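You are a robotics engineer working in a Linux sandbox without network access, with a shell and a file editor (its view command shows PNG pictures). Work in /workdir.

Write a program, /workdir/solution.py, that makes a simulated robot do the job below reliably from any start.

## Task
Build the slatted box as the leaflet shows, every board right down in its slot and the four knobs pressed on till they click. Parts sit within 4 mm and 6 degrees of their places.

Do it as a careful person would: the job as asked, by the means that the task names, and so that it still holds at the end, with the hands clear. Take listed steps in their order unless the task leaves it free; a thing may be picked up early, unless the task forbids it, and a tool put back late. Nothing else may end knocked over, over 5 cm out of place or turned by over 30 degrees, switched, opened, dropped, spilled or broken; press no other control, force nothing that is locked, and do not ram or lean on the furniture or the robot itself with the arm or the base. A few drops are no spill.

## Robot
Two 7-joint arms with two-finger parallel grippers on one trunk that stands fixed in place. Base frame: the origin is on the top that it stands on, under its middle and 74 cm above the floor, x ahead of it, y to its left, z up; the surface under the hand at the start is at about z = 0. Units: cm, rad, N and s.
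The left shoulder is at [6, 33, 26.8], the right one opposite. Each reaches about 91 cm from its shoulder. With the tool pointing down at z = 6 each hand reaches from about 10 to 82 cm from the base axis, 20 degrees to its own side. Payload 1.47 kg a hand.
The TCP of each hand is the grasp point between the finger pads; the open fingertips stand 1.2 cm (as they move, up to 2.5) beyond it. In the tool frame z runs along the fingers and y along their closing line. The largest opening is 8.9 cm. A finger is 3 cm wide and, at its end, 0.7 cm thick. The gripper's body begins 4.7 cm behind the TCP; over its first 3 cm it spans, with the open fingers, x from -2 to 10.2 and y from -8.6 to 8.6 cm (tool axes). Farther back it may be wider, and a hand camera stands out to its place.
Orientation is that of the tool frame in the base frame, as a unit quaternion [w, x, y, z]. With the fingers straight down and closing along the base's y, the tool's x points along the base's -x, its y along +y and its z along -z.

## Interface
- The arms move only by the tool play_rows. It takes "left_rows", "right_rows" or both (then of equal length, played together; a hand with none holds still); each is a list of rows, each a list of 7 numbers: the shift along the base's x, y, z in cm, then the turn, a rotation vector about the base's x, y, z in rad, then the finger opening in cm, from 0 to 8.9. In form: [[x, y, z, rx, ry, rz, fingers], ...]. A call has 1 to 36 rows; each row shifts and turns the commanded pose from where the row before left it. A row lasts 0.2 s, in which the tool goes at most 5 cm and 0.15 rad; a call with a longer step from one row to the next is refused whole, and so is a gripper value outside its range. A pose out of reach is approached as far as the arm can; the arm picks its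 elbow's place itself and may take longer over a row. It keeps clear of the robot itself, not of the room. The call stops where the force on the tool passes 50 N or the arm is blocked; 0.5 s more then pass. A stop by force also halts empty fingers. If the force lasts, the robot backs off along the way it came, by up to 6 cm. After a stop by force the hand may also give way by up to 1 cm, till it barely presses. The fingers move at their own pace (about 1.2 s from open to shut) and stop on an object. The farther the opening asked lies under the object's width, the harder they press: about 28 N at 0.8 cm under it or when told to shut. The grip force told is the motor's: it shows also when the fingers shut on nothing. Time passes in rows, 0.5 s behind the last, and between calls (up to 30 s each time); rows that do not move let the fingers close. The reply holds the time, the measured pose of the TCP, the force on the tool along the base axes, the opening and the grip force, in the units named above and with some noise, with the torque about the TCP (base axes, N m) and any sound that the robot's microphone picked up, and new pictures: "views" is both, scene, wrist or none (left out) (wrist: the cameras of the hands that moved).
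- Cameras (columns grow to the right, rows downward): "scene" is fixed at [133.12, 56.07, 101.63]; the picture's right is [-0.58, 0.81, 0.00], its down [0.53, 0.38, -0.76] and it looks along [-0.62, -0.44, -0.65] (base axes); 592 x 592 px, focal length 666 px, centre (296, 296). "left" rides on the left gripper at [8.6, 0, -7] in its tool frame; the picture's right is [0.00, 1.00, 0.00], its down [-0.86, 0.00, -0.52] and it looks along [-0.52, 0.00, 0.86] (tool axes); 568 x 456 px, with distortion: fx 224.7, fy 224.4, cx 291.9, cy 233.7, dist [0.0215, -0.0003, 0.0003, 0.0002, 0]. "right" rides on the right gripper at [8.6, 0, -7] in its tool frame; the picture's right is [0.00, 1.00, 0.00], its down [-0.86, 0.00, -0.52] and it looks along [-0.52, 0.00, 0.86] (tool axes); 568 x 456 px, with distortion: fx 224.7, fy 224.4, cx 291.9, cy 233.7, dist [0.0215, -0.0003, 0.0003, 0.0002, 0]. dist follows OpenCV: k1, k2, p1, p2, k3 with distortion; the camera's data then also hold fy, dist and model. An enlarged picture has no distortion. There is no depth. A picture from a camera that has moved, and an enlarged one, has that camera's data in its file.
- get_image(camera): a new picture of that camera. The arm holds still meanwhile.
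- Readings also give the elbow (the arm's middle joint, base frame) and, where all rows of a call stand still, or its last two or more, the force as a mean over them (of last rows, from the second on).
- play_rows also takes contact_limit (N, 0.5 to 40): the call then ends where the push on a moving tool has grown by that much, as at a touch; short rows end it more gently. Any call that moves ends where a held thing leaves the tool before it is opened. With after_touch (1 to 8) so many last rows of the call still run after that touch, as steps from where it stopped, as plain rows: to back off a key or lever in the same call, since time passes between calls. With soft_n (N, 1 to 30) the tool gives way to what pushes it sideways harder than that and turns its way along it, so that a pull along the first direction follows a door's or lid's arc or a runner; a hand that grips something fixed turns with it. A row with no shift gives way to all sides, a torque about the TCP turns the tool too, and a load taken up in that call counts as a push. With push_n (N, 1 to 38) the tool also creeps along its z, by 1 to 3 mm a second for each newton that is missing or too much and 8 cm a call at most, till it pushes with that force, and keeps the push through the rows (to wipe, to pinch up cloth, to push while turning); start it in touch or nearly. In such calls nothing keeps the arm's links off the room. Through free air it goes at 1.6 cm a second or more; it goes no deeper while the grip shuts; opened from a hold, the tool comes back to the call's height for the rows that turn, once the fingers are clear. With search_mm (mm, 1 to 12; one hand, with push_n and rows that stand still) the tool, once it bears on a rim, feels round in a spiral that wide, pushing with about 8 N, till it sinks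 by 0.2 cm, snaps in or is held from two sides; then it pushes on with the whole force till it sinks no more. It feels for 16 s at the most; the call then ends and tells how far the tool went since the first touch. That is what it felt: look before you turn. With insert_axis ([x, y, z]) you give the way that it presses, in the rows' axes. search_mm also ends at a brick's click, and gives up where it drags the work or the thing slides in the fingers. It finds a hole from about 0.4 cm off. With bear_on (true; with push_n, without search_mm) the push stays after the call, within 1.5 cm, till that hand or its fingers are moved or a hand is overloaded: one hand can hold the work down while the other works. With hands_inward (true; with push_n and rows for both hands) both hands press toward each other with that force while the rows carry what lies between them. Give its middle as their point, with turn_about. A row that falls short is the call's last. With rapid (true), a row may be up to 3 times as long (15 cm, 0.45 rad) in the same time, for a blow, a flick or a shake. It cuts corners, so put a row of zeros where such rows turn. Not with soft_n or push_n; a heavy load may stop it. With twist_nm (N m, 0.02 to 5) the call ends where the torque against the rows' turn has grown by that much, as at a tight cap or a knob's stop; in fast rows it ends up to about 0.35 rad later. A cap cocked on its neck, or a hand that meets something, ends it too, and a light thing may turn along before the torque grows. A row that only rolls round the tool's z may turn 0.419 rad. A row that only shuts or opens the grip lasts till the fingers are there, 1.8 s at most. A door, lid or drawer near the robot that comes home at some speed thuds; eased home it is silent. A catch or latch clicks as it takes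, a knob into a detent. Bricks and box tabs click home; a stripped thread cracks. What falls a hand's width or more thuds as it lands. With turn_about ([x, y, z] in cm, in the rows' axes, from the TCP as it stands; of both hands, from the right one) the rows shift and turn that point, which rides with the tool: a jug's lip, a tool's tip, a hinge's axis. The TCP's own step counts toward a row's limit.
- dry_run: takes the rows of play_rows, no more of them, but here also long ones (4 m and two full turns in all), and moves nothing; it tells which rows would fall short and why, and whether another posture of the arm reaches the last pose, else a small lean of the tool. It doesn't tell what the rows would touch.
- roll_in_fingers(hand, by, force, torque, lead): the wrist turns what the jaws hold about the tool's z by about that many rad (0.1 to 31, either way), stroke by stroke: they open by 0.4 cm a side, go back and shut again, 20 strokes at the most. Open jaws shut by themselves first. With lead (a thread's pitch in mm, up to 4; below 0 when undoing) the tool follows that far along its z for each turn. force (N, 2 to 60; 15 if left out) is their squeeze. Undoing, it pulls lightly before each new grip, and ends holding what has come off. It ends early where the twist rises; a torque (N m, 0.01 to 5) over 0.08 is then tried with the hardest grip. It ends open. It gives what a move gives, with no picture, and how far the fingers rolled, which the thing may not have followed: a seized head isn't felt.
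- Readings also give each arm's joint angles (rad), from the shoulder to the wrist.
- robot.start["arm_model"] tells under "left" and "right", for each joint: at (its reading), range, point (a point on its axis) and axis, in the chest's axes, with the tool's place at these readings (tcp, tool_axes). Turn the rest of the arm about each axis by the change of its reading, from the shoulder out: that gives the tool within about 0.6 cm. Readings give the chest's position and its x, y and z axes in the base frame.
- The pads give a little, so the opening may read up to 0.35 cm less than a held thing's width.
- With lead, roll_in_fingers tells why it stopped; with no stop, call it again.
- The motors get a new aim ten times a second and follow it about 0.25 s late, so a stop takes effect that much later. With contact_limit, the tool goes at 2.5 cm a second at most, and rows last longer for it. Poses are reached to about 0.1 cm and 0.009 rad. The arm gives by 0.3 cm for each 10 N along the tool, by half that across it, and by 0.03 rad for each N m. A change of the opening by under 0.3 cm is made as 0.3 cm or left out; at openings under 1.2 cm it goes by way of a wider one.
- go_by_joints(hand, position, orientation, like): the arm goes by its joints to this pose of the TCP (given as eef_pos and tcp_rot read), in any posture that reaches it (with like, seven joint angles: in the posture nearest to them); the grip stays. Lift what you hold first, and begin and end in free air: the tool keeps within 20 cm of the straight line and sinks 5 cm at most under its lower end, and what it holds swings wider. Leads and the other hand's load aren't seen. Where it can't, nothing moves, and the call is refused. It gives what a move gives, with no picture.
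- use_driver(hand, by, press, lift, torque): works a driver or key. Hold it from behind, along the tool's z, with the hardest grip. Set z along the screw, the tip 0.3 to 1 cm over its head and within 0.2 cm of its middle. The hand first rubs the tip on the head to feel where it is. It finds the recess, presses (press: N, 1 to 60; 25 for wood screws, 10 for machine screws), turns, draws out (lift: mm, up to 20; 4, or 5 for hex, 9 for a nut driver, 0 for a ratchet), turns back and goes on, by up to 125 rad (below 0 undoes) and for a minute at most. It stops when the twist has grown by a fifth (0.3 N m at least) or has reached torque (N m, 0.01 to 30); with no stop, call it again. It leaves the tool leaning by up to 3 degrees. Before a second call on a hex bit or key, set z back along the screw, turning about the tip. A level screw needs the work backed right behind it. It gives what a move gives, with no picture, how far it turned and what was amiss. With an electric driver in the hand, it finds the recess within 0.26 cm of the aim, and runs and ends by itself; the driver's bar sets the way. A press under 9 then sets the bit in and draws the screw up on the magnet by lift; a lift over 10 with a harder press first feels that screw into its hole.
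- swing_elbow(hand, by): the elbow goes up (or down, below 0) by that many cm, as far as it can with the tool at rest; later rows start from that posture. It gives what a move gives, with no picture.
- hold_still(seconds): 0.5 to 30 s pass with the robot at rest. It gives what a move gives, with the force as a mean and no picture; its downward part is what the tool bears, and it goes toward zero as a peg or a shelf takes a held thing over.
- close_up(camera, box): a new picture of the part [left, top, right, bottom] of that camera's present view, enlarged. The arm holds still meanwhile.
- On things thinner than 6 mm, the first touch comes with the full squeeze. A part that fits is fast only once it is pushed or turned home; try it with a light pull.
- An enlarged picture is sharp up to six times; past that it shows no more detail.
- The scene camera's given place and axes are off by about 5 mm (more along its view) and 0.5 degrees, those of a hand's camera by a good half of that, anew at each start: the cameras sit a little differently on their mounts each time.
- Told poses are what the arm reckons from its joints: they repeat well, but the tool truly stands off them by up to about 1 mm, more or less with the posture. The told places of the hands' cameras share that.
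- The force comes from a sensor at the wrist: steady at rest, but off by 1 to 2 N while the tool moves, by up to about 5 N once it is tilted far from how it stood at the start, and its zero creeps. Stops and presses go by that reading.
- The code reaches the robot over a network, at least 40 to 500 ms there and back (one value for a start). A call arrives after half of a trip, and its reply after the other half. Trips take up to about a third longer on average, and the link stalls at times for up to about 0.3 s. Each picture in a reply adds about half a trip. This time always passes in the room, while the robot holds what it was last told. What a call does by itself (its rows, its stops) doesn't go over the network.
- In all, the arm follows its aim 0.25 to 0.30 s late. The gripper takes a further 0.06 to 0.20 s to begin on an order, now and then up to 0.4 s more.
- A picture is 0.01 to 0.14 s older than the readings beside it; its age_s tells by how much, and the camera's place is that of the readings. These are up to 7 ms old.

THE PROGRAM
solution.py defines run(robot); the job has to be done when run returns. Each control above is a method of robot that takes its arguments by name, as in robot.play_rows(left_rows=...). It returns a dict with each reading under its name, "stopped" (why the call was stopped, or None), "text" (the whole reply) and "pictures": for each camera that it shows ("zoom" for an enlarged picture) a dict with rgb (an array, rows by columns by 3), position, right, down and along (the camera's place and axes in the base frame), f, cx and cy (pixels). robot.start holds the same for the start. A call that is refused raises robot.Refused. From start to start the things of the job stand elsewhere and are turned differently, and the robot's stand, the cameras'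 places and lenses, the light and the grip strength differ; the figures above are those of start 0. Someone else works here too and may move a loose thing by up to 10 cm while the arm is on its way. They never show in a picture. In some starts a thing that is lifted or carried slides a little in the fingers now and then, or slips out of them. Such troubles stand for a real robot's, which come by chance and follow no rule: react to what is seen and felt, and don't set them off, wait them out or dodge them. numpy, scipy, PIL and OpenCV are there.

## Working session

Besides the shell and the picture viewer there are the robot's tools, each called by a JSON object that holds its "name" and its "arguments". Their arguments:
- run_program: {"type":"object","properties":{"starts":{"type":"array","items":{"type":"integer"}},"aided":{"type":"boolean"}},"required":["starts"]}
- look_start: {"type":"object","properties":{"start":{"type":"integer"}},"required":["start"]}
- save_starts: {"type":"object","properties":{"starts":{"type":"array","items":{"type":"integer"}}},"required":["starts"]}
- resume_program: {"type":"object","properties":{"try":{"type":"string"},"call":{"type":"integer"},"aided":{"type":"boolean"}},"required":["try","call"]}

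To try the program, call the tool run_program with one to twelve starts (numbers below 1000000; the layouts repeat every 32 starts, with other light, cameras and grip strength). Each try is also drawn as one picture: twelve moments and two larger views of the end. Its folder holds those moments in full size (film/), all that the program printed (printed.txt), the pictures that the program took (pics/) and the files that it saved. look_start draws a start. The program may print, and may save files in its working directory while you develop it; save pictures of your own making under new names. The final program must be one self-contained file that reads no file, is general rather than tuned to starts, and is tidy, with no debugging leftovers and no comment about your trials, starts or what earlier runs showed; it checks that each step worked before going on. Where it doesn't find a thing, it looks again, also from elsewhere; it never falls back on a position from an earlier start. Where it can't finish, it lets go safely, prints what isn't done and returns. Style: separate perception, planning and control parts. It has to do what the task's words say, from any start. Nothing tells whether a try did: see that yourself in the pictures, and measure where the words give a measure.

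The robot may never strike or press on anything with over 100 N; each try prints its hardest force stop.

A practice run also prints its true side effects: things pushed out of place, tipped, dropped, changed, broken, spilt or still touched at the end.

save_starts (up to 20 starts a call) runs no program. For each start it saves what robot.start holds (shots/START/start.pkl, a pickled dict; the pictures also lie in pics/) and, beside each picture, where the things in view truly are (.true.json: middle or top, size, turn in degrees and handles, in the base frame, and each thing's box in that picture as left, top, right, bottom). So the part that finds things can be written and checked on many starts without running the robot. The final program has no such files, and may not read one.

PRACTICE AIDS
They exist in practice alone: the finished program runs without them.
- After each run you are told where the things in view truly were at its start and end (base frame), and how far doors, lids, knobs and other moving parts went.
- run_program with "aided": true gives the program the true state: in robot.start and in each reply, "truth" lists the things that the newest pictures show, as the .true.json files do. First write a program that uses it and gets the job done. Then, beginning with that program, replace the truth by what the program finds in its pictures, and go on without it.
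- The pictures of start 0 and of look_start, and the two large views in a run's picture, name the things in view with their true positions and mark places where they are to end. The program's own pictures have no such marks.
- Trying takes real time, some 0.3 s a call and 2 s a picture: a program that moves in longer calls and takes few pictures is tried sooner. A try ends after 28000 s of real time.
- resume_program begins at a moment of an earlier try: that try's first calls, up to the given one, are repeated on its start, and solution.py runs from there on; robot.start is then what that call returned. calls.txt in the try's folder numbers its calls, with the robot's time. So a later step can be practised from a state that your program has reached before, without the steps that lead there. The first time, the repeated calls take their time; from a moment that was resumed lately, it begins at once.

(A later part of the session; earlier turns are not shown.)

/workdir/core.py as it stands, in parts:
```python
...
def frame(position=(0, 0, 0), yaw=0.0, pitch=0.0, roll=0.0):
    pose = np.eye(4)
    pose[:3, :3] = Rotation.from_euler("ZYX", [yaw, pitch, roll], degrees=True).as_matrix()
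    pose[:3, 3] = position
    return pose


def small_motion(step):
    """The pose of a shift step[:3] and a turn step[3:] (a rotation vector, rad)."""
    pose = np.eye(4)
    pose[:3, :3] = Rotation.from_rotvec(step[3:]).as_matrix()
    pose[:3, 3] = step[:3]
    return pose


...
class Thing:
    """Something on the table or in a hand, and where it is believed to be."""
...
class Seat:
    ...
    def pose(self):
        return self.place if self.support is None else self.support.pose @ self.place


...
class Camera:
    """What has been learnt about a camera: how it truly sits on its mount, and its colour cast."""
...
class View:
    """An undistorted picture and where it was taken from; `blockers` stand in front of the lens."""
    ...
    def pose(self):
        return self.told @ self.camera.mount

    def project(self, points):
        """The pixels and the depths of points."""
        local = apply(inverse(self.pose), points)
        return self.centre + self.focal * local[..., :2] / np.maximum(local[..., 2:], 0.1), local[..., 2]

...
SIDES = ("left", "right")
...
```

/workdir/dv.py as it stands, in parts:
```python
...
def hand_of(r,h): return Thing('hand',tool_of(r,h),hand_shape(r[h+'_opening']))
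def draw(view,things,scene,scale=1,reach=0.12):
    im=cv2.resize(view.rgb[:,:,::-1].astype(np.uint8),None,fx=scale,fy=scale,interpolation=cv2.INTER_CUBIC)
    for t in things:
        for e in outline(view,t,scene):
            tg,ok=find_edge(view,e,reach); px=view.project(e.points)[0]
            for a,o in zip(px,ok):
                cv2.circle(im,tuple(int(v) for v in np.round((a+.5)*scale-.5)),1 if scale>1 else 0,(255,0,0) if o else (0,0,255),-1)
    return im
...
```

{"name": "run_program", "arguments": {"starts": [0,2,42,36,38,39,41,44,45,47,48,49], "aided": true}}

```text
start 0: the program ran to its end; ended at 810 s after 406 calls; force stops 0; side effects: none; picture: runs/017_start0/film.png
truly, at the start (base frame, cm): mortised floor board middle [59.5, -13.8, 0.9], turned 0.0 degrees; corner post middle [49.9, 32.6, 6.8], turned -177.0 degrees; corner post middle [49.6, 38.8, 6.8], turned 93.0 degrees; corner post middle [43.4, 38.4, 6.8], turned -177.0 degrees; corner post middle [43.7, 32.2, 6.8], turned -87.0 degrees; side slat middle [57.7, -37.5, 2.8], turned 75.0 degrees; side slat middle [65.8, -39.6, 2.8], turned 75.0 degrees; side slat middle [61.7, -38.6, 2.8], turned 75.0 degrees; side slat middle [53.6, -36.4, 2.8], turned 75.0 degrees; end board middle [58.9, 16.7, 5.4], turned 176.0 degrees; end board middle [59.5, 25.3, 5.4], turned 176.0 degrees; divider board middle [59.2, 21.0, 5.4], turned 176.0 degrees; post knob middle [46.6, -43.2, 1.2], turned -106.0 degrees; post knob middle [45.3, -36.4, 1.2], turned 110.0 degrees; post knob middle [44.0, -25.6, 1.2], turned 63.0 degrees; post knob middle [37.4, -10.3, 1.2], turned -71.0 degrees
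truly, at the end (base frame, cm): mortised floor board middle [59.5, -13.8, 0.9], turned 0.0 degrees; corner post middle [70.2, -7.7, 6.4], turned -180.0 degrees; corner post middle [48.8, -20.0, 6.4], turned 0.0 degrees; corner post middle [48.8, -7.6, 6.4], turned -90.0 degrees; corner post middle [70.3, -20.0, 6.4], turned 90.0 degrees; side slat middle [59.5, -7.4, 4.1], turned 0.0 degrees; side slat middle [59.6, -20.3, 4.1], turned 0.0 degrees; side slat middle [59.7, -20.3, 8.7], turned 0.0 degrees; side slat middle [59.6, -7.4, 8.7], turned 0.0 degrees; end board middle [70.5, -13.8, 6.4], turned -90.0 degrees; end board middle [48.6, -13.9, 6.4], turned 90.0 degrees; divider board middle [59.6, -13.9, 5.2], turned 90.0 degrees; post knob middle [70.2, -7.7, 12.4], turned -78.0 degrees; post knob middle [70.3, -20.0, 12.4], turned 128.0 degrees; post knob middle [48.8, -20.0, 12.4], turned 62.0 degrees; post knob middle [48.8, -7.6, 12.4], turned -57.0 degrees
calls 406 real 1206 cpu 124

start 2: the program ran to its end; ended at 1031 s after 438 calls; force stops 0; side effects: none; picture: runs/017_start2/film.png
truly, at the start (base frame, cm): mortised floor board middle [56.9, 1.5, 0.9], turned -45.0 degrees; corner post middle [61.8, 41.7, 6.8], turned -155.0 degrees; corner post middle [59.1, 47.3, 6.8], turned 115.0 degrees; corner post middle [53.5, 44.7, 6.8], turned -155.0 degrees; corner post middle [56.2, 39.1, 6.8], turned -65.0 degrees; side slat middle [54.4, -30.4, 2.8], turned 68.0 degrees; side slat middle [62.2, -33.6, 2.8], turned 68.0 degrees; side slat middle [58.3, -32.0, 2.8], turned 68.0 degrees; side slat middle [50.5, -28.8, 2.8], turned 68.0 degrees; end board middle [45.6, 22.7, 5.4], turned -178.0 degrees; end board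 middle [45.3, 31.3, 5.4], turned -178.0 degrees; divider board middle [45.4, 27.0, 5.4], turned -178.0 degrees; post knob middle [27.6, -34.3, 1.2], turned -103.0 degrees; post knob middle [34.3, -29.7, 1.2], turned -121.0 degrees; post knob middle [38.7, -20.9, 1.2], turned 76.0 degrees; post knob middle [34.3, -10.5, 1.2], turned 78.0 degrees
truly, at the end (base frame, cm): mortised floor board middle [56.9, 1.5, 0.9], turned -45.0 degrees; corner post middle [53.6, 13.4, 6.4], turned -135.0 degrees; corner post middle [60.1, -10.5, 6.4], turned 45.0 degrees; corner post middle [68.9, -1.6, 6.4], turned 135.0 degrees; corner post middle [44.9, 4.6, 6.4], turned -44.0 degrees; side slat middle [61.5, 6.2, 4.1], turned -45.0 degrees; side slat middle [52.4, -3.2, 4.1], turned -45.0 degrees; side slat middle [52.4, -3.1, 8.7], turned -45.0 degrees; side slat middle [61.5, 6.1, 8.7], turned -45.0 degrees; end board middle [64.8, -6.2, 6.4], turned -134.0 degrees; end board middle [49.1, 9.3, 6.4], turned -135.0 degrees; divider board middle [56.9, 1.5, 5.2], turned -135.0 degrees; post knob middle [44.9, 4.6, 12.4], turned 63.0 degrees; post knob middle [60.1, -10.5, 12.4], turned -109.0 degrees; post knob middle [53.6, 13.4, 12.4], turned 109.0 degrees; post knob middle [68.9, -1.6, 12.4], turned 107.0 degrees
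calls 438 real 1507 cpu 124

start 42: the program ran to its end; ended at 882 s after 385 calls; force stops 0; side effects: none; picture: runs/017_start42/film.png
truly, at the start (base frame, cm): mortised floor board middle [55.3, 0.7, 0.9], turned 135.0 degrees; corner post middle [43.2, 35.2, 6.8], turned -157.0 degrees; corner post middle [40.7, 40.9, 6.8], turned 113.0 degrees; corner post middle [35.0, 38.5, 6.8], turned -157.0 degrees; corner post middle [37.5, 32.8, 6.8], turned -67.0 degrees; side slat middle [57.1, -32.1, 2.8], turned 104.0 degrees; side slat middle [65.2, -30.1, 2.8], turned 104.0 degrees; side slat middle [61.2, -31.1, 2.8], turned 104.0 degrees; side slat middle [53.0, -33.1, 2.8], turned 104.0 degrees; end board middle [60.3, 22.7, 5.4], turned -169.0 degrees; end board middle [58.7, 31.1, 5.4], turned -169.0 degrees; divider board middle [59.5, 26.9, 5.4], turned -169.0 degrees; post knob middle [35.0, -39.7, 1.2], turned 113.0 degrees; post knob middle [43.2, -22.0, 1.2], turned -110.0 degrees; post knob middle [46.3, -31.1, 1.2], turned -1.0 degrees; post knob middle [36.5, -21.7, 1.2], turned 118.0 degrees
truly, at the end (base frame, cm): mortised floor board middle [55.3, 0.7, 0.9], turned 135.0 degrees; corner post middle [52.1, 12.7, 6.4], turned -135.0 degrees; corner post middle [58.5, -11.2, 6.4], turned 45.0 degrees; corner post middle [67.3, -2.4, 6.4], turned 135.0 degrees; corner post middle [43.3, 3.9, 6.4], turned -44.0 degrees; side slat middle [59.9, 5.3, 4.1], turned 135.0 degrees; side slat middle [50.8, -3.9, 4.1], turned -45.0 degrees; side slat middle [50.8, -3.9, 8.7], turned 135.0 degrees; side slat middle [60.0, 5.2, 8.7], turned 135.0 degrees; end board middle [47.6, 8.6, 6.4], turned -134.0 degrees;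 end board middle [63.2, -7.0, 6.4], turned -135.0 degrees; divider board middle [55.3, 0.7, 5.2], turned -135.0 degrees; post knob middle [43.3, 3.9, 12.4], turned -173.0 degrees; post knob middle [58.5, -11.2, 12.4], turned -107.0 degrees; post knob middle [67.3, -2.4, 12.4], turned 27.0 degrees; post knob middle [52.1, 12.7, 12.4], turned 146.0 degrees
calls 385 real 1305 cpu 156

start 36: the program ran to its end; ended at 802 s after 382 calls; force stops 0; side effects: none; picture: runs/017_start36/film.png
truly, at the start (base frame, cm): mortised floor board middle [55.8, -2.8, 0.9], turned 87.0 degrees; corner post middle [51.1, 34.8, 6.8], turned -159.0 degrees; corner post middle [48.9, 40.6, 6.8], turned 111.0 degrees; corner post middle [43.1, 38.4, 6.8], turned -159.0 degrees; corner post middle [45.3, 32.6, 6.8], turned -69.0 degrees; side slat middle [51.6, -37.2, 2.8], turned 58.0 degrees; side slat middle [58.7, -41.6, 2.8], turned 58.0 degrees; side slat middle [55.1, -39.4, 2.8], turned 58.0 degrees; side slat middle [48.0, -34.9, 2.8], turned 58.0 degrees; end board middle [49.0, 16.2, 5.4], turned -162.0 degrees; end board middle [46.4, 24.4, 5.4], turned -162.0 degrees; divider board middle [47.7, 20.3, 5.4], turned -162.0 degrees; post knob middle [33.6, -44.4, 1.2], turned -81.0 degrees; post knob middle [34.0, -24.5, 1.2], turned 126.0 degrees; post knob middle [38.7, -31.6, 1.2], turned -13.0 degrees; post knob middle [37.4, -12.9, 1.2], turned -141.0 degrees
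truly, at the end (base frame, cm): mortised floor board middle [55.8, -2.8, 0.9], turned 87.0 degrees; corner post middle [50.2, 8.3, 6.4], turned -93.0 degrees; corner post middle [61.4, -13.8, 6.4], turned 87.0 degrees; corner post middle [62.6, 7.6, 6.4], turned 177.0 degrees; corner post middle [49.0, -13.1, 6.4], turned -3.0 degrees; side slat middle [62.3, -3.1, 4.1], turned 87.0 degrees; side slat middle [49.3, -2.4, 4.1], turned 87.0 degrees; side slat middle [49.3, -2.5, 8.7], turned 87.0 degrees; side slat middle [62.3, -3.1, 8.7], turned 87.0 degrees; end board middle [55.3, -13.7, 6.4], turned 176.0 degrees; end board middle [56.4, 8.3, 6.4], turned 177.0 degrees; divider board middle [55.8, -2.8, 5.2], turned 177.0 degrees; post knob middle [61.4, -13.8, 12.4], turned -38.0 degrees; post knob middle [49.0, -13.1, 12.4], turned 65.0 degrees; post knob middle [50.2, 8.3, 12.4], turned 94.0 degrees; post knob middle [62.6, 7.6, 12.4], turned -129.0 degrees
calls 382 real 1187 cpu 126

start 38: the program ran to its end; ended at 731 s after 344 calls; force stops 0; side effects: none; picture: runs/017_start38/film.png
truly, at the start (base frame, cm): mortised floor board middle [57.0, -5.2, 0.9], turned 105.0 degrees; corner post middle [57.3, 32.9, 6.8], turned -173.0 degrees; corner post middle [56.6, 39.0, 6.8], turned 97.0 degrees; corner post middle [50.4, 38.3, 6.8], turned -173.0 degrees; corner post middle [51.2, 32.1, 6.8], turned -83.0 degrees; side slat middle [61.4, -36.0, 2.8], turned 72.0 degrees; side slat middle [69.4, -38.6, 2.8], turned 72.0 degrees; side slat middle [65.4, -37.3, 2.8], turned 72.0 degrees; side slat middle [57.4, -34.7, 2.8], turned 72.0 degrees; end board middle [45.5, 16.8, 5.4], turned -153.0 degrees; end board middle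 [41.6, 24.4, 5.4], turned -153.0 degrees; divider board middle [43.6, 20.6, 5.4], turned -153.0 degrees; post knob middle [23.7, -32.9, 1.2], turned -74.0 degrees; post knob middle [41.8, -33.0, 1.2], turned -157.0 degrees; post knob middle [40.5, -26.4, 1.2], turned 173.0 degrees; post knob middle [39.4, -12.7, 1.2], turned -76.0 degrees
truly, at the end (base frame, cm): mortised floor board middle [57.0, -5.2, 0.9], turned 105.0 degrees; corner post middle [60.4, 6.7, 6.4], turned -166.0 degrees; corner post middle [53.7, -17.1, 6.4], turned 14.0 degrees; corner post middle [65.7, -14.0, 6.4], turned 105.0 degrees; corner post middle [48.3, 3.6, 6.4], turned -75.0 degrees; side slat middle [63.4, -3.6, 4.1], turned -76.0 degrees; side slat middle [50.8, -6.8, 4.1], turned -75.0 degrees; side slat middle [50.8, -6.9, 8.7], turned 105.0 degrees; side slat middle [63.3, -3.6, 8.7], turned -75.0 degrees; end board middle [59.9, -15.8, 6.4], turned -166.0 degrees; end board middle [54.4, 5.5, 6.4], turned -166.0 degrees; divider board middle [57.1, -5.2, 5.2], turned -166.0 degrees; post knob middle [48.3, 3.6, 12.4], turned -28.0 degrees; post knob middle [53.7, -17.1, 12.4], turned -137.0 degrees; post knob middle [60.4, 6.7, 12.4], turned -162.0 degrees; post knob middle [65.7, -14.0, 12.4], turned -92.0 degrees
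calls 344 real 1093 cpu 108

start 39: the program ran to its end; ended at 660 s after 330 calls; force stops 0; side effects: none; picture: runs/017_start39/film.png
truly, at the start (base frame, cm): mortised floor board middle [55.8, -7.0, 0.9], turned -27.0 degrees; corner post middle [61.1, 34.9, 6.8], turned 165.0 degrees; corner post middle [62.7, 40.9, 6.8], turned 75.0 degrees; corner post middle [56.7, 42.5, 6.8], turned 165.0 degrees; corner post middle [55.1, 36.5, 6.8], turned -105.0 degrees; side slat middle [57.0, -35.4, 2.8], turned 104.0 degrees; side slat middle [65.1, -33.4, 2.8], turned 104.0 degrees; side slat middle [61.1, -34.4, 2.8], turned 104.0 degrees; side slat middle [52.9, -36.4, 2.8], turned 104.0 degrees; end board middle [62.5, 17.7, 5.4], turned -168.0 degrees; end board middle [60.7, 26.1, 5.4], turned -168.0 degrees; divider board middle [61.6, 21.9, 5.4], turned -168.0 degrees; post knob middle [30.7, -28.6, 1.2], turned -152.0 degrees; post knob middle [33.5, -40.6, 1.2], turned 7.0 degrees; post knob middle [41.9, -27.6, 1.2], turned -61.0 degrees; post knob middle [35.5, -18.4, 1.2], turned 175.0 degrees
truly, at the end (base frame, cm): mortised floor board middle [55.8, -7.0, 0.9], turned -27.0 degrees; corner post middle [68.2, -6.4, 6.4], turned 153.0 degrees; corner post middle [43.4, -7.6, 6.4], turned -27.0 degrees; corner post middle [62.5, -17.4, 6.4], turned 63.0 degrees; corner post middle [49.1, 3.5, 6.4], turned -117.0 degrees; side slat middle [58.7, -1.2, 4.1], turned 153.0 degrees; side slat middle [52.8, -12.7, 4.1], turned 153.0 degrees; side slat middle [52.8, -12.7, 8.7], turned 153.0 degrees; side slat middle [58.8, -1.2, 8.7], turned 153.0 degrees; end board middle [65.5, -12.0, 6.4], turned -117.0 degrees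; end board middle [46.0, -1.8, 6.4], turned 63.0 degrees; divider board middle [55.8, -7.0, 5.2], turned 62.0 degrees; post knob middle [43.4, -7.6, 12.4], turned 162.0 degrees; post knob middle [49.1, 3.5, 12.4], turned 70.0 degrees; post knob middle [68.2, -6.4, 12.4], turned -53.0 degrees; post knob middle [62.5, -17.4, 12.4], turned -176.0 degrees
calls 330 real 1051 cpu 102

start 41: the program ran to its end; ended at 817 s after 384 calls; force stops 0; side effects: none; picture: runs/017_start41/film.png
truly, at the start (base frame, cm): mortised floor board middle [51.2, -4.8, 0.9], turned 165.0 degrees; corner post middle [58.2, 31.6, 6.8], turned 174.0 degrees; corner post middle [58.9, 37.8, 6.8], turned 84.0 degrees; corner post middle [52.7, 38.5, 6.8], turned 174.0 degrees; corner post middle [52.1, 32.3, 6.8], turned -96.0 degrees; side slat middle [57.3, -37.4, 2.8], turned 96.0 degrees; side slat middle [65.7, -36.5, 2.8], turned 96.0 degrees; side slat middle [61.5, -37.0, 2.8], turned 96.0 degrees; side slat middle [53.1, -37.9, 2.8], turned 96.0 degrees; end board middle [43.8, 14.0, 5.4], turned -175.0 degrees; end board middle [43.0, 22.6, 5.4], turned -175.0 degrees; divider board middle [43.4, 18.3, 5.4], turned -175.0 degrees; post knob middle [37.6, -43.6, 1.2], turned 86.0 degrees; post knob middle [46.1, -35.0, 1.2], turned -7.0 degrees; post knob middle [34.7, -36.0, 1.2], turned 141.0 degrees; post knob middle [40.1, -22.5, 1.2], turned -167.0 degrees
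truly, at the end (base frame, cm): mortised floor board middle [51.2, -4.8, 0.9], turned 164.0 degrees; corner post middle [63.2, -1.7, 6.4], turned 164.0 degrees; corner post middle [59.8, -13.6, 6.4], turned 75.0 degrees; corner post middle [39.2, -7.9, 6.4], turned -16.0 degrees; corner post middle [42.5, 4.0, 6.4], turned -105.0 degrees; side slat middle [53.0, 1.5, 4.1], turned 165.0 degrees; side slat middle [49.5, -11.0, 4.1], turned 164.0 degrees; side slat middle [49.4, -11.0, 8.7], turned 164.0 degrees; side slat middle [53.0, 1.5, 8.7], turned 165.0 degrees; end board middle [61.8, -7.7, 6.4], turned -106.0 degrees; end board middle [40.6, -2.0, 6.4], turned 74.0 degrees; divider board middle [51.2, -4.8, 5.2], turned 74.0 degrees; post knob middle [63.2, -1.7, 12.4], turned 136.0 degrees; post knob middle [39.2, -7.9, 12.4], turned 22.0 degrees; post knob middle [59.8, -13.6, 12.4], turned 166.0 degrees; post knob middle [42.5, 4.0, 12.4], turned -136.0 degrees
calls 384 real 1238 cpu 120

start 44: the program ran to its end; ended at 943 s after 490 calls; force stops 0; side effects: none; picture: runs/017_start44/film.png
truly, at the start (base frame, cm): mortised floor board middle [57.1, 0.8, 0.9], turned -173.0 degrees; corner post middle [45.8, 43.3, 6.8], turned 157.0 degrees; corner post middle [48.2, 49.0, 6.8], turned 67.0 degrees; corner post middle [42.5, 51.4, 6.8], turned 157.0 degrees; corner post middle [40.1, 45.7, 6.8], turned -113.0 degrees; side slat middle [57.4, -21.0, 2.8], turned 93.0 degrees; side slat middle [65.8, -20.6, 2.8], turned 93.0 degrees; side slat middle [61.6, -20.8, 2.8], turned 93.0 degrees; side slat middle [53.2, -21.3, 2.8], turned 93.0 degrees; end board middle [48.6, 21.3, 5.4], turned -163.0 degrees; end board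 middle [46.0, 29.5, 5.4], turned -163.0 degrees; divider board middle [47.3, 25.4, 5.4], turned -163.0 degrees; post knob middle [42.0, -40.0, 1.2], turned -68.0 degrees; post knob middle [45.2, -34.5, 1.2], turned 113.0 degrees; post knob middle [36.5, -20.5, 1.2], turned 34.0 degrees; post knob middle [35.6, -5.9, 1.2], turned 70.0 degrees
truly, at the end (base frame, cm): mortised floor board middle [57.1, 0.9, 0.9], turned -173.0 degrees; corner post middle [66.9, 8.3, 6.4], turned -173.0 degrees; corner post middle [47.2, -6.6, 6.4], turned 7.0 degrees; corner post middle [68.5, -3.9, 6.4], turned 97.0 degrees; corner post middle [45.7, 5.7, 6.4], turned -83.0 degrees; side slat middle [56.3, 7.4, 4.1], turned 7.0 degrees; side slat middle [57.9, -5.5, 4.1], turned 7.0 degrees; side slat middle [58.0, -5.5, 8.7], turned 7.0 degrees; side slat middle [56.3, 7.4, 8.7], turned 7.0 degrees; end board middle [46.1, -0.5, 6.4], turned 97.0 degrees; end board middle [68.0, 2.2, 6.4], turned 97.0 degrees; divider board middle [57.1, 0.9, 5.2], turned 97.0 degrees; post knob middle [47.2, -6.6, 12.4], turned -12.0 degrees; post knob middle [68.5, -3.9, 12.4], turned 133.0 degrees; post knob middle [45.7, 5.7, 12.4], turned 54.0 degrees; post knob middle [66.9, 8.3, 12.4], turned 80.0 degrees
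calls 490 real 1429 cpu 143

start 45: the program ran to its end; ended at 697 s after 344 calls; force stops 0; side effects: none; picture: runs/017_start45/film.png
truly, at the start (base frame, cm): mortised floor board middle [50.9, -5.9, 0.9], turned 4.0 degrees; corner post middle [42.3, 21.0, 6.8], turned 172.0 degrees; corner post middle [43.2, 27.1, 6.8], turned 82.0 degrees; corner post middle [37.0, 28.0, 6.8], turned 172.0 degrees; corner post middle [36.1, 21.9, 6.8], turned -98.0 degrees; side slat middle [57.2, -29.5, 2.8], turned 85.0 degrees; side slat middle [65.6, -30.2, 2.8], turned 85.0 degrees; side slat middle [61.4, -29.8, 2.8], turned 85.0 degrees; side slat middle [53.1, -29.1, 2.8], turned 85.0 degrees; end board middle [57.7, 11.3, 5.4], turned 166.0 degrees; end board middle [59.9, 19.6, 5.4], turned 166.0 degrees; divider board middle [58.8, 15.4, 5.4], turned 166.0 degrees; post knob middle [44.6, -27.1, 1.2], turned 58.0 degrees; post knob middle [37.6, -39.0, 1.2], turned -64.0 degrees; post knob middle [34.9, -32.1, 1.2], turned -125.0 degrees; post knob middle [38.9, -19.7, 1.2], turned 166.0 degrees
truly, at the end (base frame, cm): mortised floor board middle [50.9, -5.9, 0.9], turned 4.0 degrees; corner post middle [62.0, -11.4, 6.4], turned 94.0 degrees; corner post middle [40.6, -12.9, 6.4], turned 3.0 degrees; corner post middle [61.1, 1.0, 6.4], turned -176.0 degrees; corner post middle [39.8, -0.5, 6.4], turned -86.0 degrees; side slat middle [50.5, 0.5, 4.1], turned 4.0 degrees; side slat middle [51.4, -12.5, 4.1], turned -176.0 degrees; side slat middle [51.3, -12.4, 8.7], turned 4.0 degrees; side slat middle [50.5, 0.5, 8.7], turned 4.0 degrees; end board middle [39.9, -6.7, 6.4], turned 94.0 degrees; end board middle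 [61.9, -5.2, 6.4], turned 94.0 degrees; divider board middle [50.9, -5.9, 5.2], turned 94.0 degrees; post knob middle [39.8, -0.5, 12.4], turned 93.0 degrees; post knob middle [61.1, 1.0, 12.4], turned -30.0 degrees; post knob middle [40.6, -12.9, 12.4], turned -86.0 degrees; post knob middle [62.0, -11.4, 12.4], turned 155.0 degrees
calls 344 real 1081 cpu 110

start 47: the program ran to its end; ended at 685 s after 327 calls; force stops 0; side effects: none; picture: runs/017_start47/film.png
truly, at the start (base frame, cm): mortised floor board middle [50.1, -4.8, 0.9], turned -159.0 degrees; corner post middle [50.3, 32.4, 6.8], turned 171.0 degrees; corner post middle [51.2, 38.6, 6.8], turned 81.0 degrees; corner post middle [45.1, 39.5, 6.8], turned 171.0 degrees; corner post middle [44.1, 33.4, 6.8], turned -99.0 degrees; side slat middle [59.1, -33.8, 2.8], turned 73.0 degrees; side slat middle [67.2, -36.3, 2.8], turned 73.0 degrees; side slat middle [63.2, -35.1, 2.8], turned 73.0 degrees; side slat middle [55.1, -32.6, 2.8], turned 73.0 degrees; end board middle [42.4, 14.3, 5.4], turned 179.0 degrees; end board middle [42.5, 22.9, 5.4], turned 179.0 degrees; divider board middle [42.4, 18.6, 5.4], turned 179.0 degrees; post knob middle [47.9, -44.9, 1.2], turned -171.0 degrees; post knob middle [47.1, -31.5, 1.2], turned -88.0 degrees; post knob middle [29.0, -21.9, 1.2], turned 57.0 degrees; post knob middle [35.7, -21.9, 1.2], turned -100.0 degrees
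truly, at the end (base frame, cm): mortised floor board middle [50.2, -4.8, 0.9], turned -159.0 degrees; corner post middle [62.4, -6.7, 6.4], turned 111.0 degrees; corner post middle [37.9, -2.9, 6.4], turned -69.0 degrees; corner post middle [42.5, -14.5, 6.4], turned 21.0 degrees; corner post middle [57.9, 4.9, 6.4], turned -158.0 degrees; side slat middle [47.8, 1.3, 4.1], turned 21.0 degrees; side slat middle [52.6, -10.9, 4.1], turned 21.0 degrees; side slat middle [52.7, -10.8, 8.7], turned 21.0 degrees; side slat middle [47.9, 1.2, 8.7], turned 21.0 degrees; end board middle [39.9, -8.8, 6.4], turned 111.0 degrees; end board middle [60.4, -0.9, 6.4], turned 111.0 degrees; divider board middle [50.2, -4.8, 5.2], turned 111.0 degrees; post knob middle [62.5, -6.7, 12.4], turned -137.0 degrees; post knob middle [57.9, 4.9, 12.4], turned -53.0 degrees; post knob middle [37.9, -2.9, 12.4], turned 96.0 degrees; post knob middle [42.5, -14.5, 12.4], turned -91.0 degrees
calls 327 real 1060 cpu 124

start 48: the program ran to its end; ended at 725 s after 363 calls; force stops 0; side effects: none; picture: runs/017_start48/film.png
truly, at the start (base frame, cm): mortised floor board middle [48.1, 0.6, 0.9], turned 154.0 degrees; corner post middle [35.9, 27.5, 6.8], turned 165.0 degrees; corner post middle [37.5, 33.5, 6.8], turned 75.0 degrees; corner post middle [31.6, 35.1, 6.8], turned 165.0 degrees; corner post middle [29.9, 29.1, 6.8], turned -105.0 degrees; side slat middle [52.9, -24.6, 2.8], turned 84.0 degrees; side slat middle [61.3, -25.4, 2.8], turned 84.0 degrees; side slat middle [57.1, -25.0, 2.8], turned 84.0 degrees; side slat middle [48.8, -24.2, 2.8], turned 84.0 degrees; end board middle [50.5, 22.4, 5.4], turned 161.0 degrees; end board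 middle [53.3, 30.5, 5.4], turned 161.0 degrees; divider board middle [51.9, 26.4, 5.4], turned 161.0 degrees; post knob middle [36.7, -39.7, 1.2], turned 150.0 degrees; post knob middle [36.2, -34.3, 1.2], turned 100.0 degrees; post knob middle [36.6, -22.8, 1.2], turned 42.0 degrees; post knob middle [42.9, -19.4, 1.2], turned -10.0 degrees
truly, at the end (base frame, cm): mortised floor board middle [48.1, 0.6, 0.9], turned 154.0 degrees; corner post middle [60.5, 1.5, 6.4], turned 154.0 degrees; corner post middle [55.0, -9.6, 6.4], turned 64.0 degrees; corner post middle [35.8, -0.2, 6.4], turned -26.0 degrees; corner post middle [41.3, 10.9, 6.4], turned -116.0 degrees; side slat middle [45.3, -5.1, 4.1], turned -26.0 degrees; side slat middle [51.0, 6.5, 4.1], turned -26.0 degrees; side slat middle [45.3, -5.1, 8.7], turned -26.0 degrees; side slat middle [51.1, 6.5, 8.7], turned -26.0 degrees; end board middle [58.1, -4.1, 6.4], turned 64.0 degrees; end board middle [38.3, 5.5, 6.4], turned 64.0 degrees; divider board middle [48.2, 0.7, 5.2], turned 64.0 degrees; post knob middle [35.8, -0.2, 12.4], turned -145.0 degrees; post knob middle [55.0, -9.6, 12.4], turned 119.0 degrees; post knob middle [60.5, 1.5, 12.4], turned 57.0 degrees; post knob middle [41.3, 10.9, 12.4], turned 13.0 degrees
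calls 363 real 1123 cpu 113

start 49: the program ran to its end; ended at 781 s after 358 calls; force stops 0; side effects: none; picture: runs/017_start49/film.png
truly, at the start (base frame, cm): mortised floor board middle [57.7, -3.4, 0.9], turned -72.0 degrees; corner post middle [61.9, 30.1, 6.8], turned 167.0 degrees; corner post middle [63.3, 36.1, 6.8], turned 77.0 degrees; corner post middle [57.3, 37.5, 6.8], turned 167.0 degrees; corner post middle [55.9, 31.5, 6.8], turned -103.0 degrees; side slat middle [59.6, -36.9, 2.8], turned 89.0 degrees; side slat middle [68.0, -37.0, 2.8], turned 89.0 degrees; side slat middle [63.8, -37.0, 2.8], turned 89.0 degrees; side slat middle [55.4, -36.8, 2.8], turned 89.0 degrees; end board middle [46.2, 19.0, 5.4], turned -178.0 degrees; end board middle [45.9, 27.6, 5.4], turned -178.0 degrees; divider board middle [46.1, 23.3, 5.4], turned -178.0 degrees; post knob middle [43.7, -44.5, 1.2], turned 23.0 degrees; post knob middle [42.1, -28.6, 1.2], turned -174.0 degrees; post knob middle [34.2, -34.5, 1.2], turned -6.0 degrees; post knob middle [40.3, -7.9, 1.2], turned -143.0 degrees
truly, at the end (base frame, cm): mortised floor board middle [57.7, -3.4, 0.9], turned -72.0 degrees; corner post middle [67.0, -11.6, 6.4], turned 108.0 degrees; corner post middle [55.2, -15.5, 6.4], turned 18.0 degrees; corner post middle [60.3, 8.7, 6.4], turned -162.0 degrees; corner post middle [48.5, 4.8, 6.4], turned -72.0 degrees; side slat middle [64.0, -1.4, 4.1], turned 108.0 degrees; side slat middle [51.6, -5.4, 4.1], turned -72.0 degrees; side slat middle [51.6, -5.5, 8.7], turned -72.0 degrees; side slat middle [64.0, -1.3, 8.7], turned 108.0 degrees; end board middle [61.3, -13.8, 6.4], turned -162.0 degrees; end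 board middle [54.3, 7.0, 6.4], turned -162.0 degrees; divider board middle [57.7, -3.5, 5.2], turned -162.0 degrees; post knob middle [67.0, -11.6, 12.4], turned 56.0 degrees; post knob middle [60.3, 8.7, 12.4], turned -150.0 degrees; post knob middle [55.2, -15.5, 12.4], turned 9.0 degrees; post knob middle [48.5, 4.8, 12.4], turned -128.0 degrees
calls 358 real 1224 cpu 116
```

```bash
cd /workdir; cat > ev.sh <<'E'
#!/bin/bash
# compact events of a batch: ev.sh 016
for d in /workdir/runs/$1_*; do echo "== $(basename $d): $(grep -v '^calls' $d/printed.txt | tail -2 | tr '\n' ' ' | cut -c1-150) snaps $(grep -c 'heard: snap' $d/log.txt)"; grep -E "^EVENT|^TILTED|Error" $d/log.txt | sed -e "s/^EVENT //; s/'', //g; s/, ''//g; s/; the commanded pose.*//; s/stopped in row [0-9]* //; s/'//g" | cut -c1-${2:-110} | head -${3:-14} | tr '\n' ';'; echo; done
E
./ev.sh 017 100 16
```

```text
== 017_start0:  snaps 4
#125 insert [post] -> False;
== 017_start2:  snaps 4
#390 take [knob] -> False;#391 track [knob] -> False;#395 search_knobs [] -> None;#395 search [knob] -> None;#404 t=956 [41.74, -5.7, 18.1] heard: thud;#404 t=956 [41.74, -5.7, 18.1] (right hand): the held thing left the tool;#414 search_knobs [] -> None;#414 recover [knob, knob] -> None;
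== 017_start36:  snaps 4
#279 t=593 [43.89, -27.55, 18.09] heard: thud;#279 t=593 [43.89, -27.55, 18.09] (right hand): the held thing left the tool;#292 search_knobs [] -> None;#292 recover [knob, knob] -> None;#301 t=630 [33.61, -44.45, 11.03] (right hand): the held thing left the tool;#313 search_knobs [] -> None;#313 recover [knob, knob] -> None;
== 017_start38:  snaps 4

== 017_start39:  snaps 4

== 017_start41:  snaps 4
#313 search_knobs [] -> None;#327 insert [knob] -> False;#333 insert [knob] -> False;TILTED #336 post knob [42.2, 3.7, 16.6] -136.0 39;TILTED #337 post knob [42.3, 3.8, 16.6] -136.0 39;#337 put [knob] -> False;TILTED #339 post knob [39.7, -22.6, 16.6] -167.0 39;TILTED #340 post knob [39.7, -22.6, 16.6] -167.0 39;#348 misfit [knob] -> 0.35;#367 insert [knob] -> False;
== 017_start42:  snaps 4
#63 insert [post] -> False;#205 put [green slat] -> False;
== 017_start44:  snaps 4
#37 put [post] -> False;#59 put [post] -> False;#81 put [post] -> False;#103 put [post] -> False;#125 put [post] -> False;#147 put [post] -> False;#169 put [post] -> False;
== 017_start45:  snaps 4
#251 take [knob] -> False;#252 track [knob] -> False;#256 search_knobs [] -> None;#256 search [knob] -> None;
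== 017_start47:  snaps 4
#304 search_knobs [] -> None;
== 017_start48:  snaps 4
#302 insert [knob] -> False;#305 put [knob] -> False;#325 insert [knob] -> False;
== 017_start49:  snaps 4
#177 put [green slat] -> False;
```

```bash
cd /workdir && cat > seg.sh <<'E'
#!/bin/bash
# seg.sh RUN a b [width]
awk -v a="^ #$2 " -v b="^ #$3 " '$0~a{p=1} $0~b{p=0} p' /workdir/runs/$1/log.txt | grep -v -E "close_up|^EVENT.*t=" | sed -e 's/stopped in row//; s/(right hand)//; s/(left hand)//; s/ el\[[^]]*\]//; s/ T\[[^]]*\]//; s/, /,/g; s/(own axes)//; s/ t=[0-9.]*//; s/contact_limit/cl/; s/moved/mv/' | cut -c1-${4:-190}
E
chmod +x seg.sh; ./seg.sh 017_start41 322 335; echo; ./seg.sh 017_start48 297 306; echo; ./seg.sh 017_start48 321 331
```

```text
 #322 r 10x[2.34,26.49,-0.06] g0.0  -> [42.52,4.01,18.02] F[1.3,-0.1,0.3] op 2.88/28 
   fit floor(15) mv [0.06,0.03,0.0] rot [-0.47,-0.02,-0.0] met 262/280=0.93 at [51.22,-4.75,0.0] -15.3 ERR [0.01,0.06,0.0] yaw -0.3 tilt 0/0.5
   align [1.1,-0.78,0.36] [-0.1,-0.22,-0.54] 0.91
   fit knob(1) in hand mv [0.03,-0.03,-0.12] rot [0.03,-0.06,-0.0] met 7/10=0.71 at [42.52,4.04,15.44] 44.9 ERR [0.05,0.02,0.19] yaw 0.0 tilt 0/0.2 [[10.0,7.0],[0.0,0.0]]
   fit knob(1) in hand mv [0.29,-0.03,-0.13] rot [0.04,2.63,0.01] met 8/11=0.73 at [42.46,3.99,15.47] 44.9 ERR [0.08,0.02,0.22] yaw 0.0 tilt 0/7.5 [[10.0,7.0],[1.0,1.0]]
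   fit knob(1) in hand mv [-0.1,0.0,-0.27] rot [-0.0,-0.85,0.0] met 8/10=0.84 at [42.76,4.24,15.62] 45.0 ERR [0.22,-0.01,0.33] yaw 0.0 tilt 0/9.1 [[10.0,8.0],[0.0,0.0]]
 #325 r 4x[0.11,0.18,-2.84] g0.0  -> [42.6,4.15,15.16] F[1.1,-0.3,0.7] op 2.88/28 
 #326 r 15x[0.0,0.0,-3.0] g0.0 {'cl': 7} -> [42.63,4.27,14.88] F[0.9,-0.2,0.9] op 2.88/27  5 : TOUCH
 #327 r 14x[0.0,0.0,-2.8] g0.0 {'cl': 11} -> [42.73,4.26,14.69] F[0.9,-0.3,0.2] op 2.88/28  7 : TOUCH
EVENT #327 insert ['','knob',''] -> False
 #328 r 4x[0.0,0.0,3.31] g0.0  -> [42.62,4.15,17.98] F[1.3,-0.3,0.3] op 2.85/28 
   fit floor(15) mv [-0.01,0.08,0.03] rot [-0.1,0.11,-0.02] met 248/274=0.91 at [51.23,-4.67,0.03] -15.3 ERR [-0.0,0.13,0.03] yaw -0.3 tilt 0/0.1
   align [0.84,-0.35,0.32] [0.16,-0.05,-0.65] 0.9
   fit knob(1) in hand mv [-0.26,-0.02,0.02] rot [0.02,0.09,-0.0] met 9/12=0.76 at [42.38,3.92,15.58] 44.9 ERR [0.15,0.04,0.13] yaw 0.0 tilt 9/0.6 [[10.0,7.0],[2.0,2.0]]
   fit knob(1) in hand mv [-0.04,-0.03,0.06] rot [0.02,0.33,0.0] met 9/13=0.70 at [42.24,3.78,15.55] 44.8 ERR [0.13,0.04,0.11] yaw 0.0 tilt 9/10.2 [[10.0,7.0],[3.0,1.0]]
   fit knob(1) in hand mv [-0.45,-0.03,0.07] rot [0.02,-2.28,-0.01] met 9/12=0.80 at [42.47,4.02,15.58] 44.9 ERR [0.14,0.04,0.1] yaw 0.0 tilt 9/7.2 [[9.0,8.0],[2.0,2.0]]
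   fit knob(1) in hand mv [0.15,-0.02,0.21] rot [0.01,1.08,0.01] met 8/12=0.65 at [42.04,3.58,15.52] 44.7 ERR [0.08,0.04,0.02] yaw 0.0 tilt 9/21.5 [[9.0,7.0],[3.0,1.0]]
   fit knob(1) in hand mv [-0.11,-0.0,-0.34] rot [0.01,0.5,-0.01] met 8/9=0.85 at [43.2,4.71,16.07] 45.0 ERR [0.99,0.02,0.18] yaw 0.0 tilt 9/22.0 [[9.0,8.0],[0.0,0.0]]
 #331 r 5x[-0.13,-0.09,-3.08] g0.0  -> [42.59,4.15,14.91] F[1.4,-0.3,0.3] op 2.85/28 
 #332 r 15x[0.0,0.0,-3.0] g0.0 {'cl': 7} -> [42.48,4.12,14.61] F[1.0,-0.5,1.5] op 2.85/28  5 : TOUCH
 #333 r 14x[0.0,0.0,-2.8] g0.0 {'cl': 11} -> [42.53,4.14,14.15] F[1.1,-0.3,1.1] op 2.88/28  8 : TOUCH
EVENT #333 insert ['','knob',''] -> False
 #334 r 4x[0.0,0.0,3.85] g0.0  -> [42.47,4.08,17.98] F[1.2,-0.6,0.2] op 2.88/28 

 #297 r 11x[-1.63,30.35,0.0] g0.0  -> [41.39,10.92,17.99] F[0.2,-0.2,0.1] op 2.88/28 
   fit floor(14) mv [-0.03,0.1,-0.01] rot [0.38,0.1,-0.03] met 242/263=0.92 at [48.23,0.55,-0.01] 153.8 ERR [-0.14,-0.01,-0.01] yaw -0.2 tilt 0/0.4
   align [0.03,0.04,0.01] [-0.03,-0.32,-0.08] 0.9
   fit knob(1) in hand mv [0.04,0.04,-0.17] rot [-0.04,-0.21,0.0] met 8/11=0.77 at [41.44,10.92,15.46] 48.9 ERR [0.04,-0.02,0.11] yaw 0.0 tilt 0/0.2 [[10.0,7.0],[1.0,1.0]]
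   fit knob(1) in hand mv [0.21,0.04,-0.05] rot [-0.04,1.54,-0.01] met 8/11=0.76 at [41.29,10.76,15.37] 48.9 ERR [-0.01,-0.01,0.0] yaw 0.0 tilt 0/8.4 [[10.0,7.0],[1.0,1.0]]
   fit knob(1) in hand mv [-0.07,0.0,-0.34] rot [-0.0,-0.62,-0.0] met 9/11=0.82 at [41.64,11.2,15.67] 48.9 ERR [0.24,0.02,0.27] yaw 0.0 tilt 0/9.4 [[10.0,8.0],[1.0,1.0]]
 #300 r 4x[0.01,0.03,-2.91] g0.0  -> [41.36,10.87,15.11] F[0.2,-0.2,0.2] op 2.88/28 
 #301 r 16x[0.0,0.0,-3.2] g0.0 {'cl': 7} -> [41.43,10.95,14.79] F[0.0,-0.1,0.5] op 2.88/28  6 : TOUCH
 #302 r 14x[0.0,0.0,-2.8] g0.0 {'cl': 11} -> [41.51,10.94,14.73] F[0.4,-0.4,0.2] op 2.88/28  7 : TOUCH
EVENT #302 insert ['','knob',''] -> False
 #303 r 4x[0.0,0.0,3.27] g0.0  -> [41.36,10.9,18.05] F[0.2,-0.1,0.0] op 2.88/28 
   fit floor(14) mv [0.01,-0.09,0.03] rot [-0.01,0.09,-0.01] met 246/273=0.90 at [48.25,0.63,0.03] 153.8 ERR [-0.12,-0.09,0.03] yaw -0.2 tilt 0/0.1
   align [-0.09,-0.09,-0.07] [-0.08,-0.26,-0.17] 0.88
   fit knob(1) in hand mv [-0.08,0.03,0.02] rot [-0.02,-0.33,0.0] met 8/11=0.79 at [41.31,10.79,15.69] 48.7 ERR [0.15,-0.02,0.14] yaw 0.0 tilt 1/0.6 [[10.0,7.0],[1.0,1.0]]
   fit knob(1) in hand mv [0.03,0.03,0.12] rot [-0.02,0.76,-0.0] met 8/11=0.75 at [41.12,10.58,15.61] 48.7 ERR [0.04,-0.02,0.05] yaw 0.0 tilt 1/9.6 [[10.0,7.0],[1.0,1.0]]
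   fit knob(1) in hand mv [-0.05,-0.0,-0.16] rot [0.0,-0.01,0.0] met 8/10=0.82 at [41.6,11.17,15.89] 48.7 ERR [0.48,0.01,0.25] yaw 0.0 tilt 1/9.7 [[9.0,8.0],[1.0,1.0]]
EVENT #305 put ['','knob',''] -> False

   fit floor(14) mv [-0.03,0.02,0.04] rot [0.07,0.15,0.01] met 239/261=0.92 at [48.27,0.6,0.04] 153.8 ERR [-0.15,-0.07,0.04] yaw -0.2 tilt 0/0.2
   align [0.02,0.01,-0.08] [-0.03,-0.32,-0.12] 0.89
   fit knob(1) in hand mv [0.05,0.04,-0.21] rot [-0.05,-0.32,-0.0] met 8/11=0.78 at [41.4,10.93,15.47] 48.7 ERR [0.02,0.02,0.12] yaw 0.0 tilt 1/0.3 [[10.0,7.0],[1.0,1.0]]
   fit knob(1) in hand mv [0.21,0.03,-0.08] rot [-0.04,1.5,-0.01] met 8/11=0.76 at [41.24,10.77,15.37] 48.6 ERR [0.03,-0.04,0.01] yaw 0.0 tilt 1/8.3 [[10.0,7.0],[1.0,1.0]]
   fit knob(1) in hand mv [-0.03,0.0,-0.41] rot [0.0,-0.47,-0.0] met 9/11=0.80 at [41.62,11.24,15.71] 48.7 ERR [0.26,0.06,0.31] yaw 0.0 tilt 1/9.7 [[10.0,8.0],[1.0,1.0]]
   fit knob(1) in hand mv [0.36,0.0,0.16] rot [0.0,3.85,0.0] met 7/11=0.62 at [41.02,10.57,15.23] 48.6 ERR [-0.02,-0.01,-0.19] yaw 0.0 tilt 1/18.0 [[10.0,6.0],[1.0,1.0]]
   fit knob(1) in hand mv [-0.07,0.01,-0.57] rot [-0.01,-0.79,0.0] met 8/11=0.72 at [41.94,11.6,16.01] 48.7 ERR [0.65,0.06,0.38] yaw 0.0 tilt 1/21.4 [[10.0,7.0],[1.0,1.0]]
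   fit knob(1) in hand mv [0.16,0.01,0.76] rot [-0.01,1.52,-0.01] met 4/10=0.37 at [40.45,9.89,14.97] 48.5 ERR [-0.23,-0.02,-0.85] yaw 0.0 tilt 1/34.3 [[10.0,4.0],[1.0,0.0]]
   fit knob(1) in hand mv [-0.1,0.02,-0.57] rot [-0.02,-0.64,0.01] met 8/11=0.76 at [42.32,12.02,16.34] 48.8 ERR [1.08,0.04,0.18] yaw 0.0 tilt 1/35.5 [[9.0,7.0],[1.0,1.0]]
   fit knob(1) in hand mv [0.22,0.02,1.17] rot [-0.01,2.19,-0.01] met 4/10=0.36 at [40.18,9.58,14.97] 48.5 ERR [-0.03,-0.02,-1.16] yaw 0.0 tilt 1/47.7 [[9.0,4.0],[1.0,0.0]]
   fit knob(1) in hand mv [-0.07,0.0,-0.49] rot [0.0,0.31,-0.0] met 7/11=0.61 at [42.66,12.44,16.74] 48.9 ERR [1.45,0.07,-0.23] yaw 0.0 tilt 1/50.5 [[9.0,5.0],[2.0,2.0]]
 #323 r 4x[-0.01,-0.04,-2.89] g0.0  -> [41.33,10.86,15.16] F[0.3,-0.3,0.3] op 2.88/28 
 #324 r 16x[0.0,0.0,-3.2] g0.0 {'cl': 7} -> [41.38,10.95,14.84] F[0.3,-0.2,0.7] op 2.88/28  6 : TOUCH
 #325 r 14x[0.0,0.0,-2.8] g0.0 {'cl': 11} -> [41.38,10.99,14.71] F[0.3,-0.2,0.5] op 2.88/28  6 : TOUCH
EVENT #325 insert ['','knob',''] -> False
 #326 r 4x[0.0,0.0,3.29] g0.0  -> [41.39,10.9,18.03] F[0.3,-0.2,0.1] op 2.88/28 
   fit floor(14) mv [0.0,-0.02,0.03] rot [0.01,0.08,-0.01] met 248/275=0.90 at [48.27,0.62,0.03] 153.8 ERR [-0.15,-0.09,0.03] yaw -0.2 tilt 0/0.1
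   align [-0.11,-0.08,-0.06] [-0.08,-0.27,-0.18] 0.88
   fit knob(1) in hand mv [-0.13,0.02,0.1] rot [-0.02,-0.41,0.0] met 9/11=0.81 at [41.32,10.79,15.67] 48.9 ERR [0.16,-0.03,0.22] yaw 0.0 tilt 1/0.4 [[10.0,8.0],[1.0,1.0]]
 #329 r 4x[0.06,0.06,-2.84] g0.0  -> [41.43,10.96,15.15] F[0.4,-0.2,0.4] op 2.88/28 
 #330 r 15x[0.0,0.0,-3.0] g0.0 {'cl': 7} -> [41.45,11.08,13.93] F[0.6,0.1,1.8] op 2.88/28  11 : TOUCH
```

```bash
cd /workdir && cat > t17.py <<'E'
from dv import *
import sys
def load(run): return pickle.load(open(f'runs/{run}/calls.pkl','rb'))
def pic(C,k):
    p=dict(list(C[k-1][2]['pictures'].values())[0]); p['rgb']=cv2.imdecode(p['rgb'],1); return p
if __name__=='__main__':
    st,C=load('017_start48'); ims=[]
    for k in (298,299): 
        im=pic(C,k)['rgb'][:,:,::-1]; ims.append(cv2.resize(im,(700,700*im.shape[0]//im.shape[1]))[:560])
    st,C=load('017_start41'); im=pic(C,336)['rgb'][:,:,::-1]; ims.append(cv2.resize(im,(700,700*im.shape[0]//im.shape[1]))[:560])
    cv2.imwrite('pics/a.png',np.hstack(ims))
E
python t17.py
```

```text
Traceback (most recent call last):
  File "/workdir/t17.py", line 11, in <module>
    cv2.imwrite('pics/a.png',np.hstack(ims))
                             ~~~~~~~~~^^^^^
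ValueError: all the input array dimensions except for the concatenation axis must match exactly, but along dimension 0, the array at index 0 has size 558 and the array at index 1 has size 560
```

View /workdir/pics/a.png

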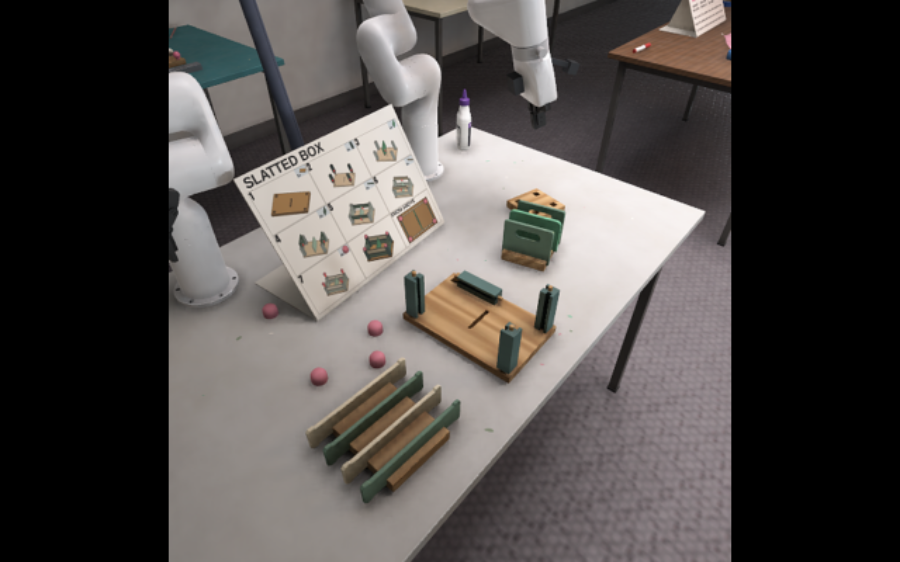

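```bash
cd /workdir && cat > t17.py <<'E'
from dv import *
import sys,re
def load(run): return pickle.load(open(f'runs/{run}/calls.pkl','rb'))
def pic(C,k):
    p=dict(list(C[k-1][2]['pictures'].values())[0]); p['rgb']=cv2.imdecode(p['rgb'],1); return p
def last(C,k,side):
    for n,kw,r in C[:k][::-1]:
        if side+'_eef_pos' in r: return r
_cams={}
def camera(run,st,C,name):
    if (run,name) not in _cams:
        txt=open(f'runs/{run}/log.txt').read()
        m=re.findall(r'mount \[(.*?)\] \[(.*?)\]',txt) if name!='scene' else re.findall(r'align \[(.*?)\] \[(.*?)\]',txt)
        a,b=m[{'right':0,'left':-1,'scene':0}[name]]; f=lambda s:[float(v) for v in s.split(',')]
        cam=Camera(small_motion(np.r_[f(a),np.radians(f(b))]))
        k=[i for i,c in enumerate(C,1) if c[1].get('camera')==name][0]; View(cam,pic(C,k)).hue
        _cams[run,name]=cam
    return _cams[run,name]
def view(run,st,C,k):
    name=C[k-1][1]['camera']; bl=[hand_of(last(C,k,s),s) for s in SIDES if name in (s,'scene')]
    return View(camera(run,st,C,name),pic(C,k),bl)
def crop(v,im,scale,centre,half,size=560):
    px,d=v.project(np.array(centre)); r=half*v.focal/d; x,y=(px+.5)*scale; r*=scale
    M=np.array([[size/2/r,0,size/2-x*size/2/r],[0,size/2/r,size/2-y*size/2/r]]); return cv2.warpAffine(im,M,(size,size),flags=cv2.INTER_AREA)
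if __name__=='__main__':
    ims=[]
    for run,k,p in (('017_start48',298,(41.42,10.9,15.37)),('017_start48',299,(41.42,10.9,15.37)),('017_start41',336,(42.2,3.7,15.45))):
        st,C=load(run); v=view(run,st,C,k); t=Thing('knob',frame(p)); ims.append(crop(v,draw(v,[t],[t],4),4,t.position+(0,0,1),3))
    cv2.imwrite('pics/a.png',np.hstack(ims))
E
python t17.py
```

```text
(no output)
```

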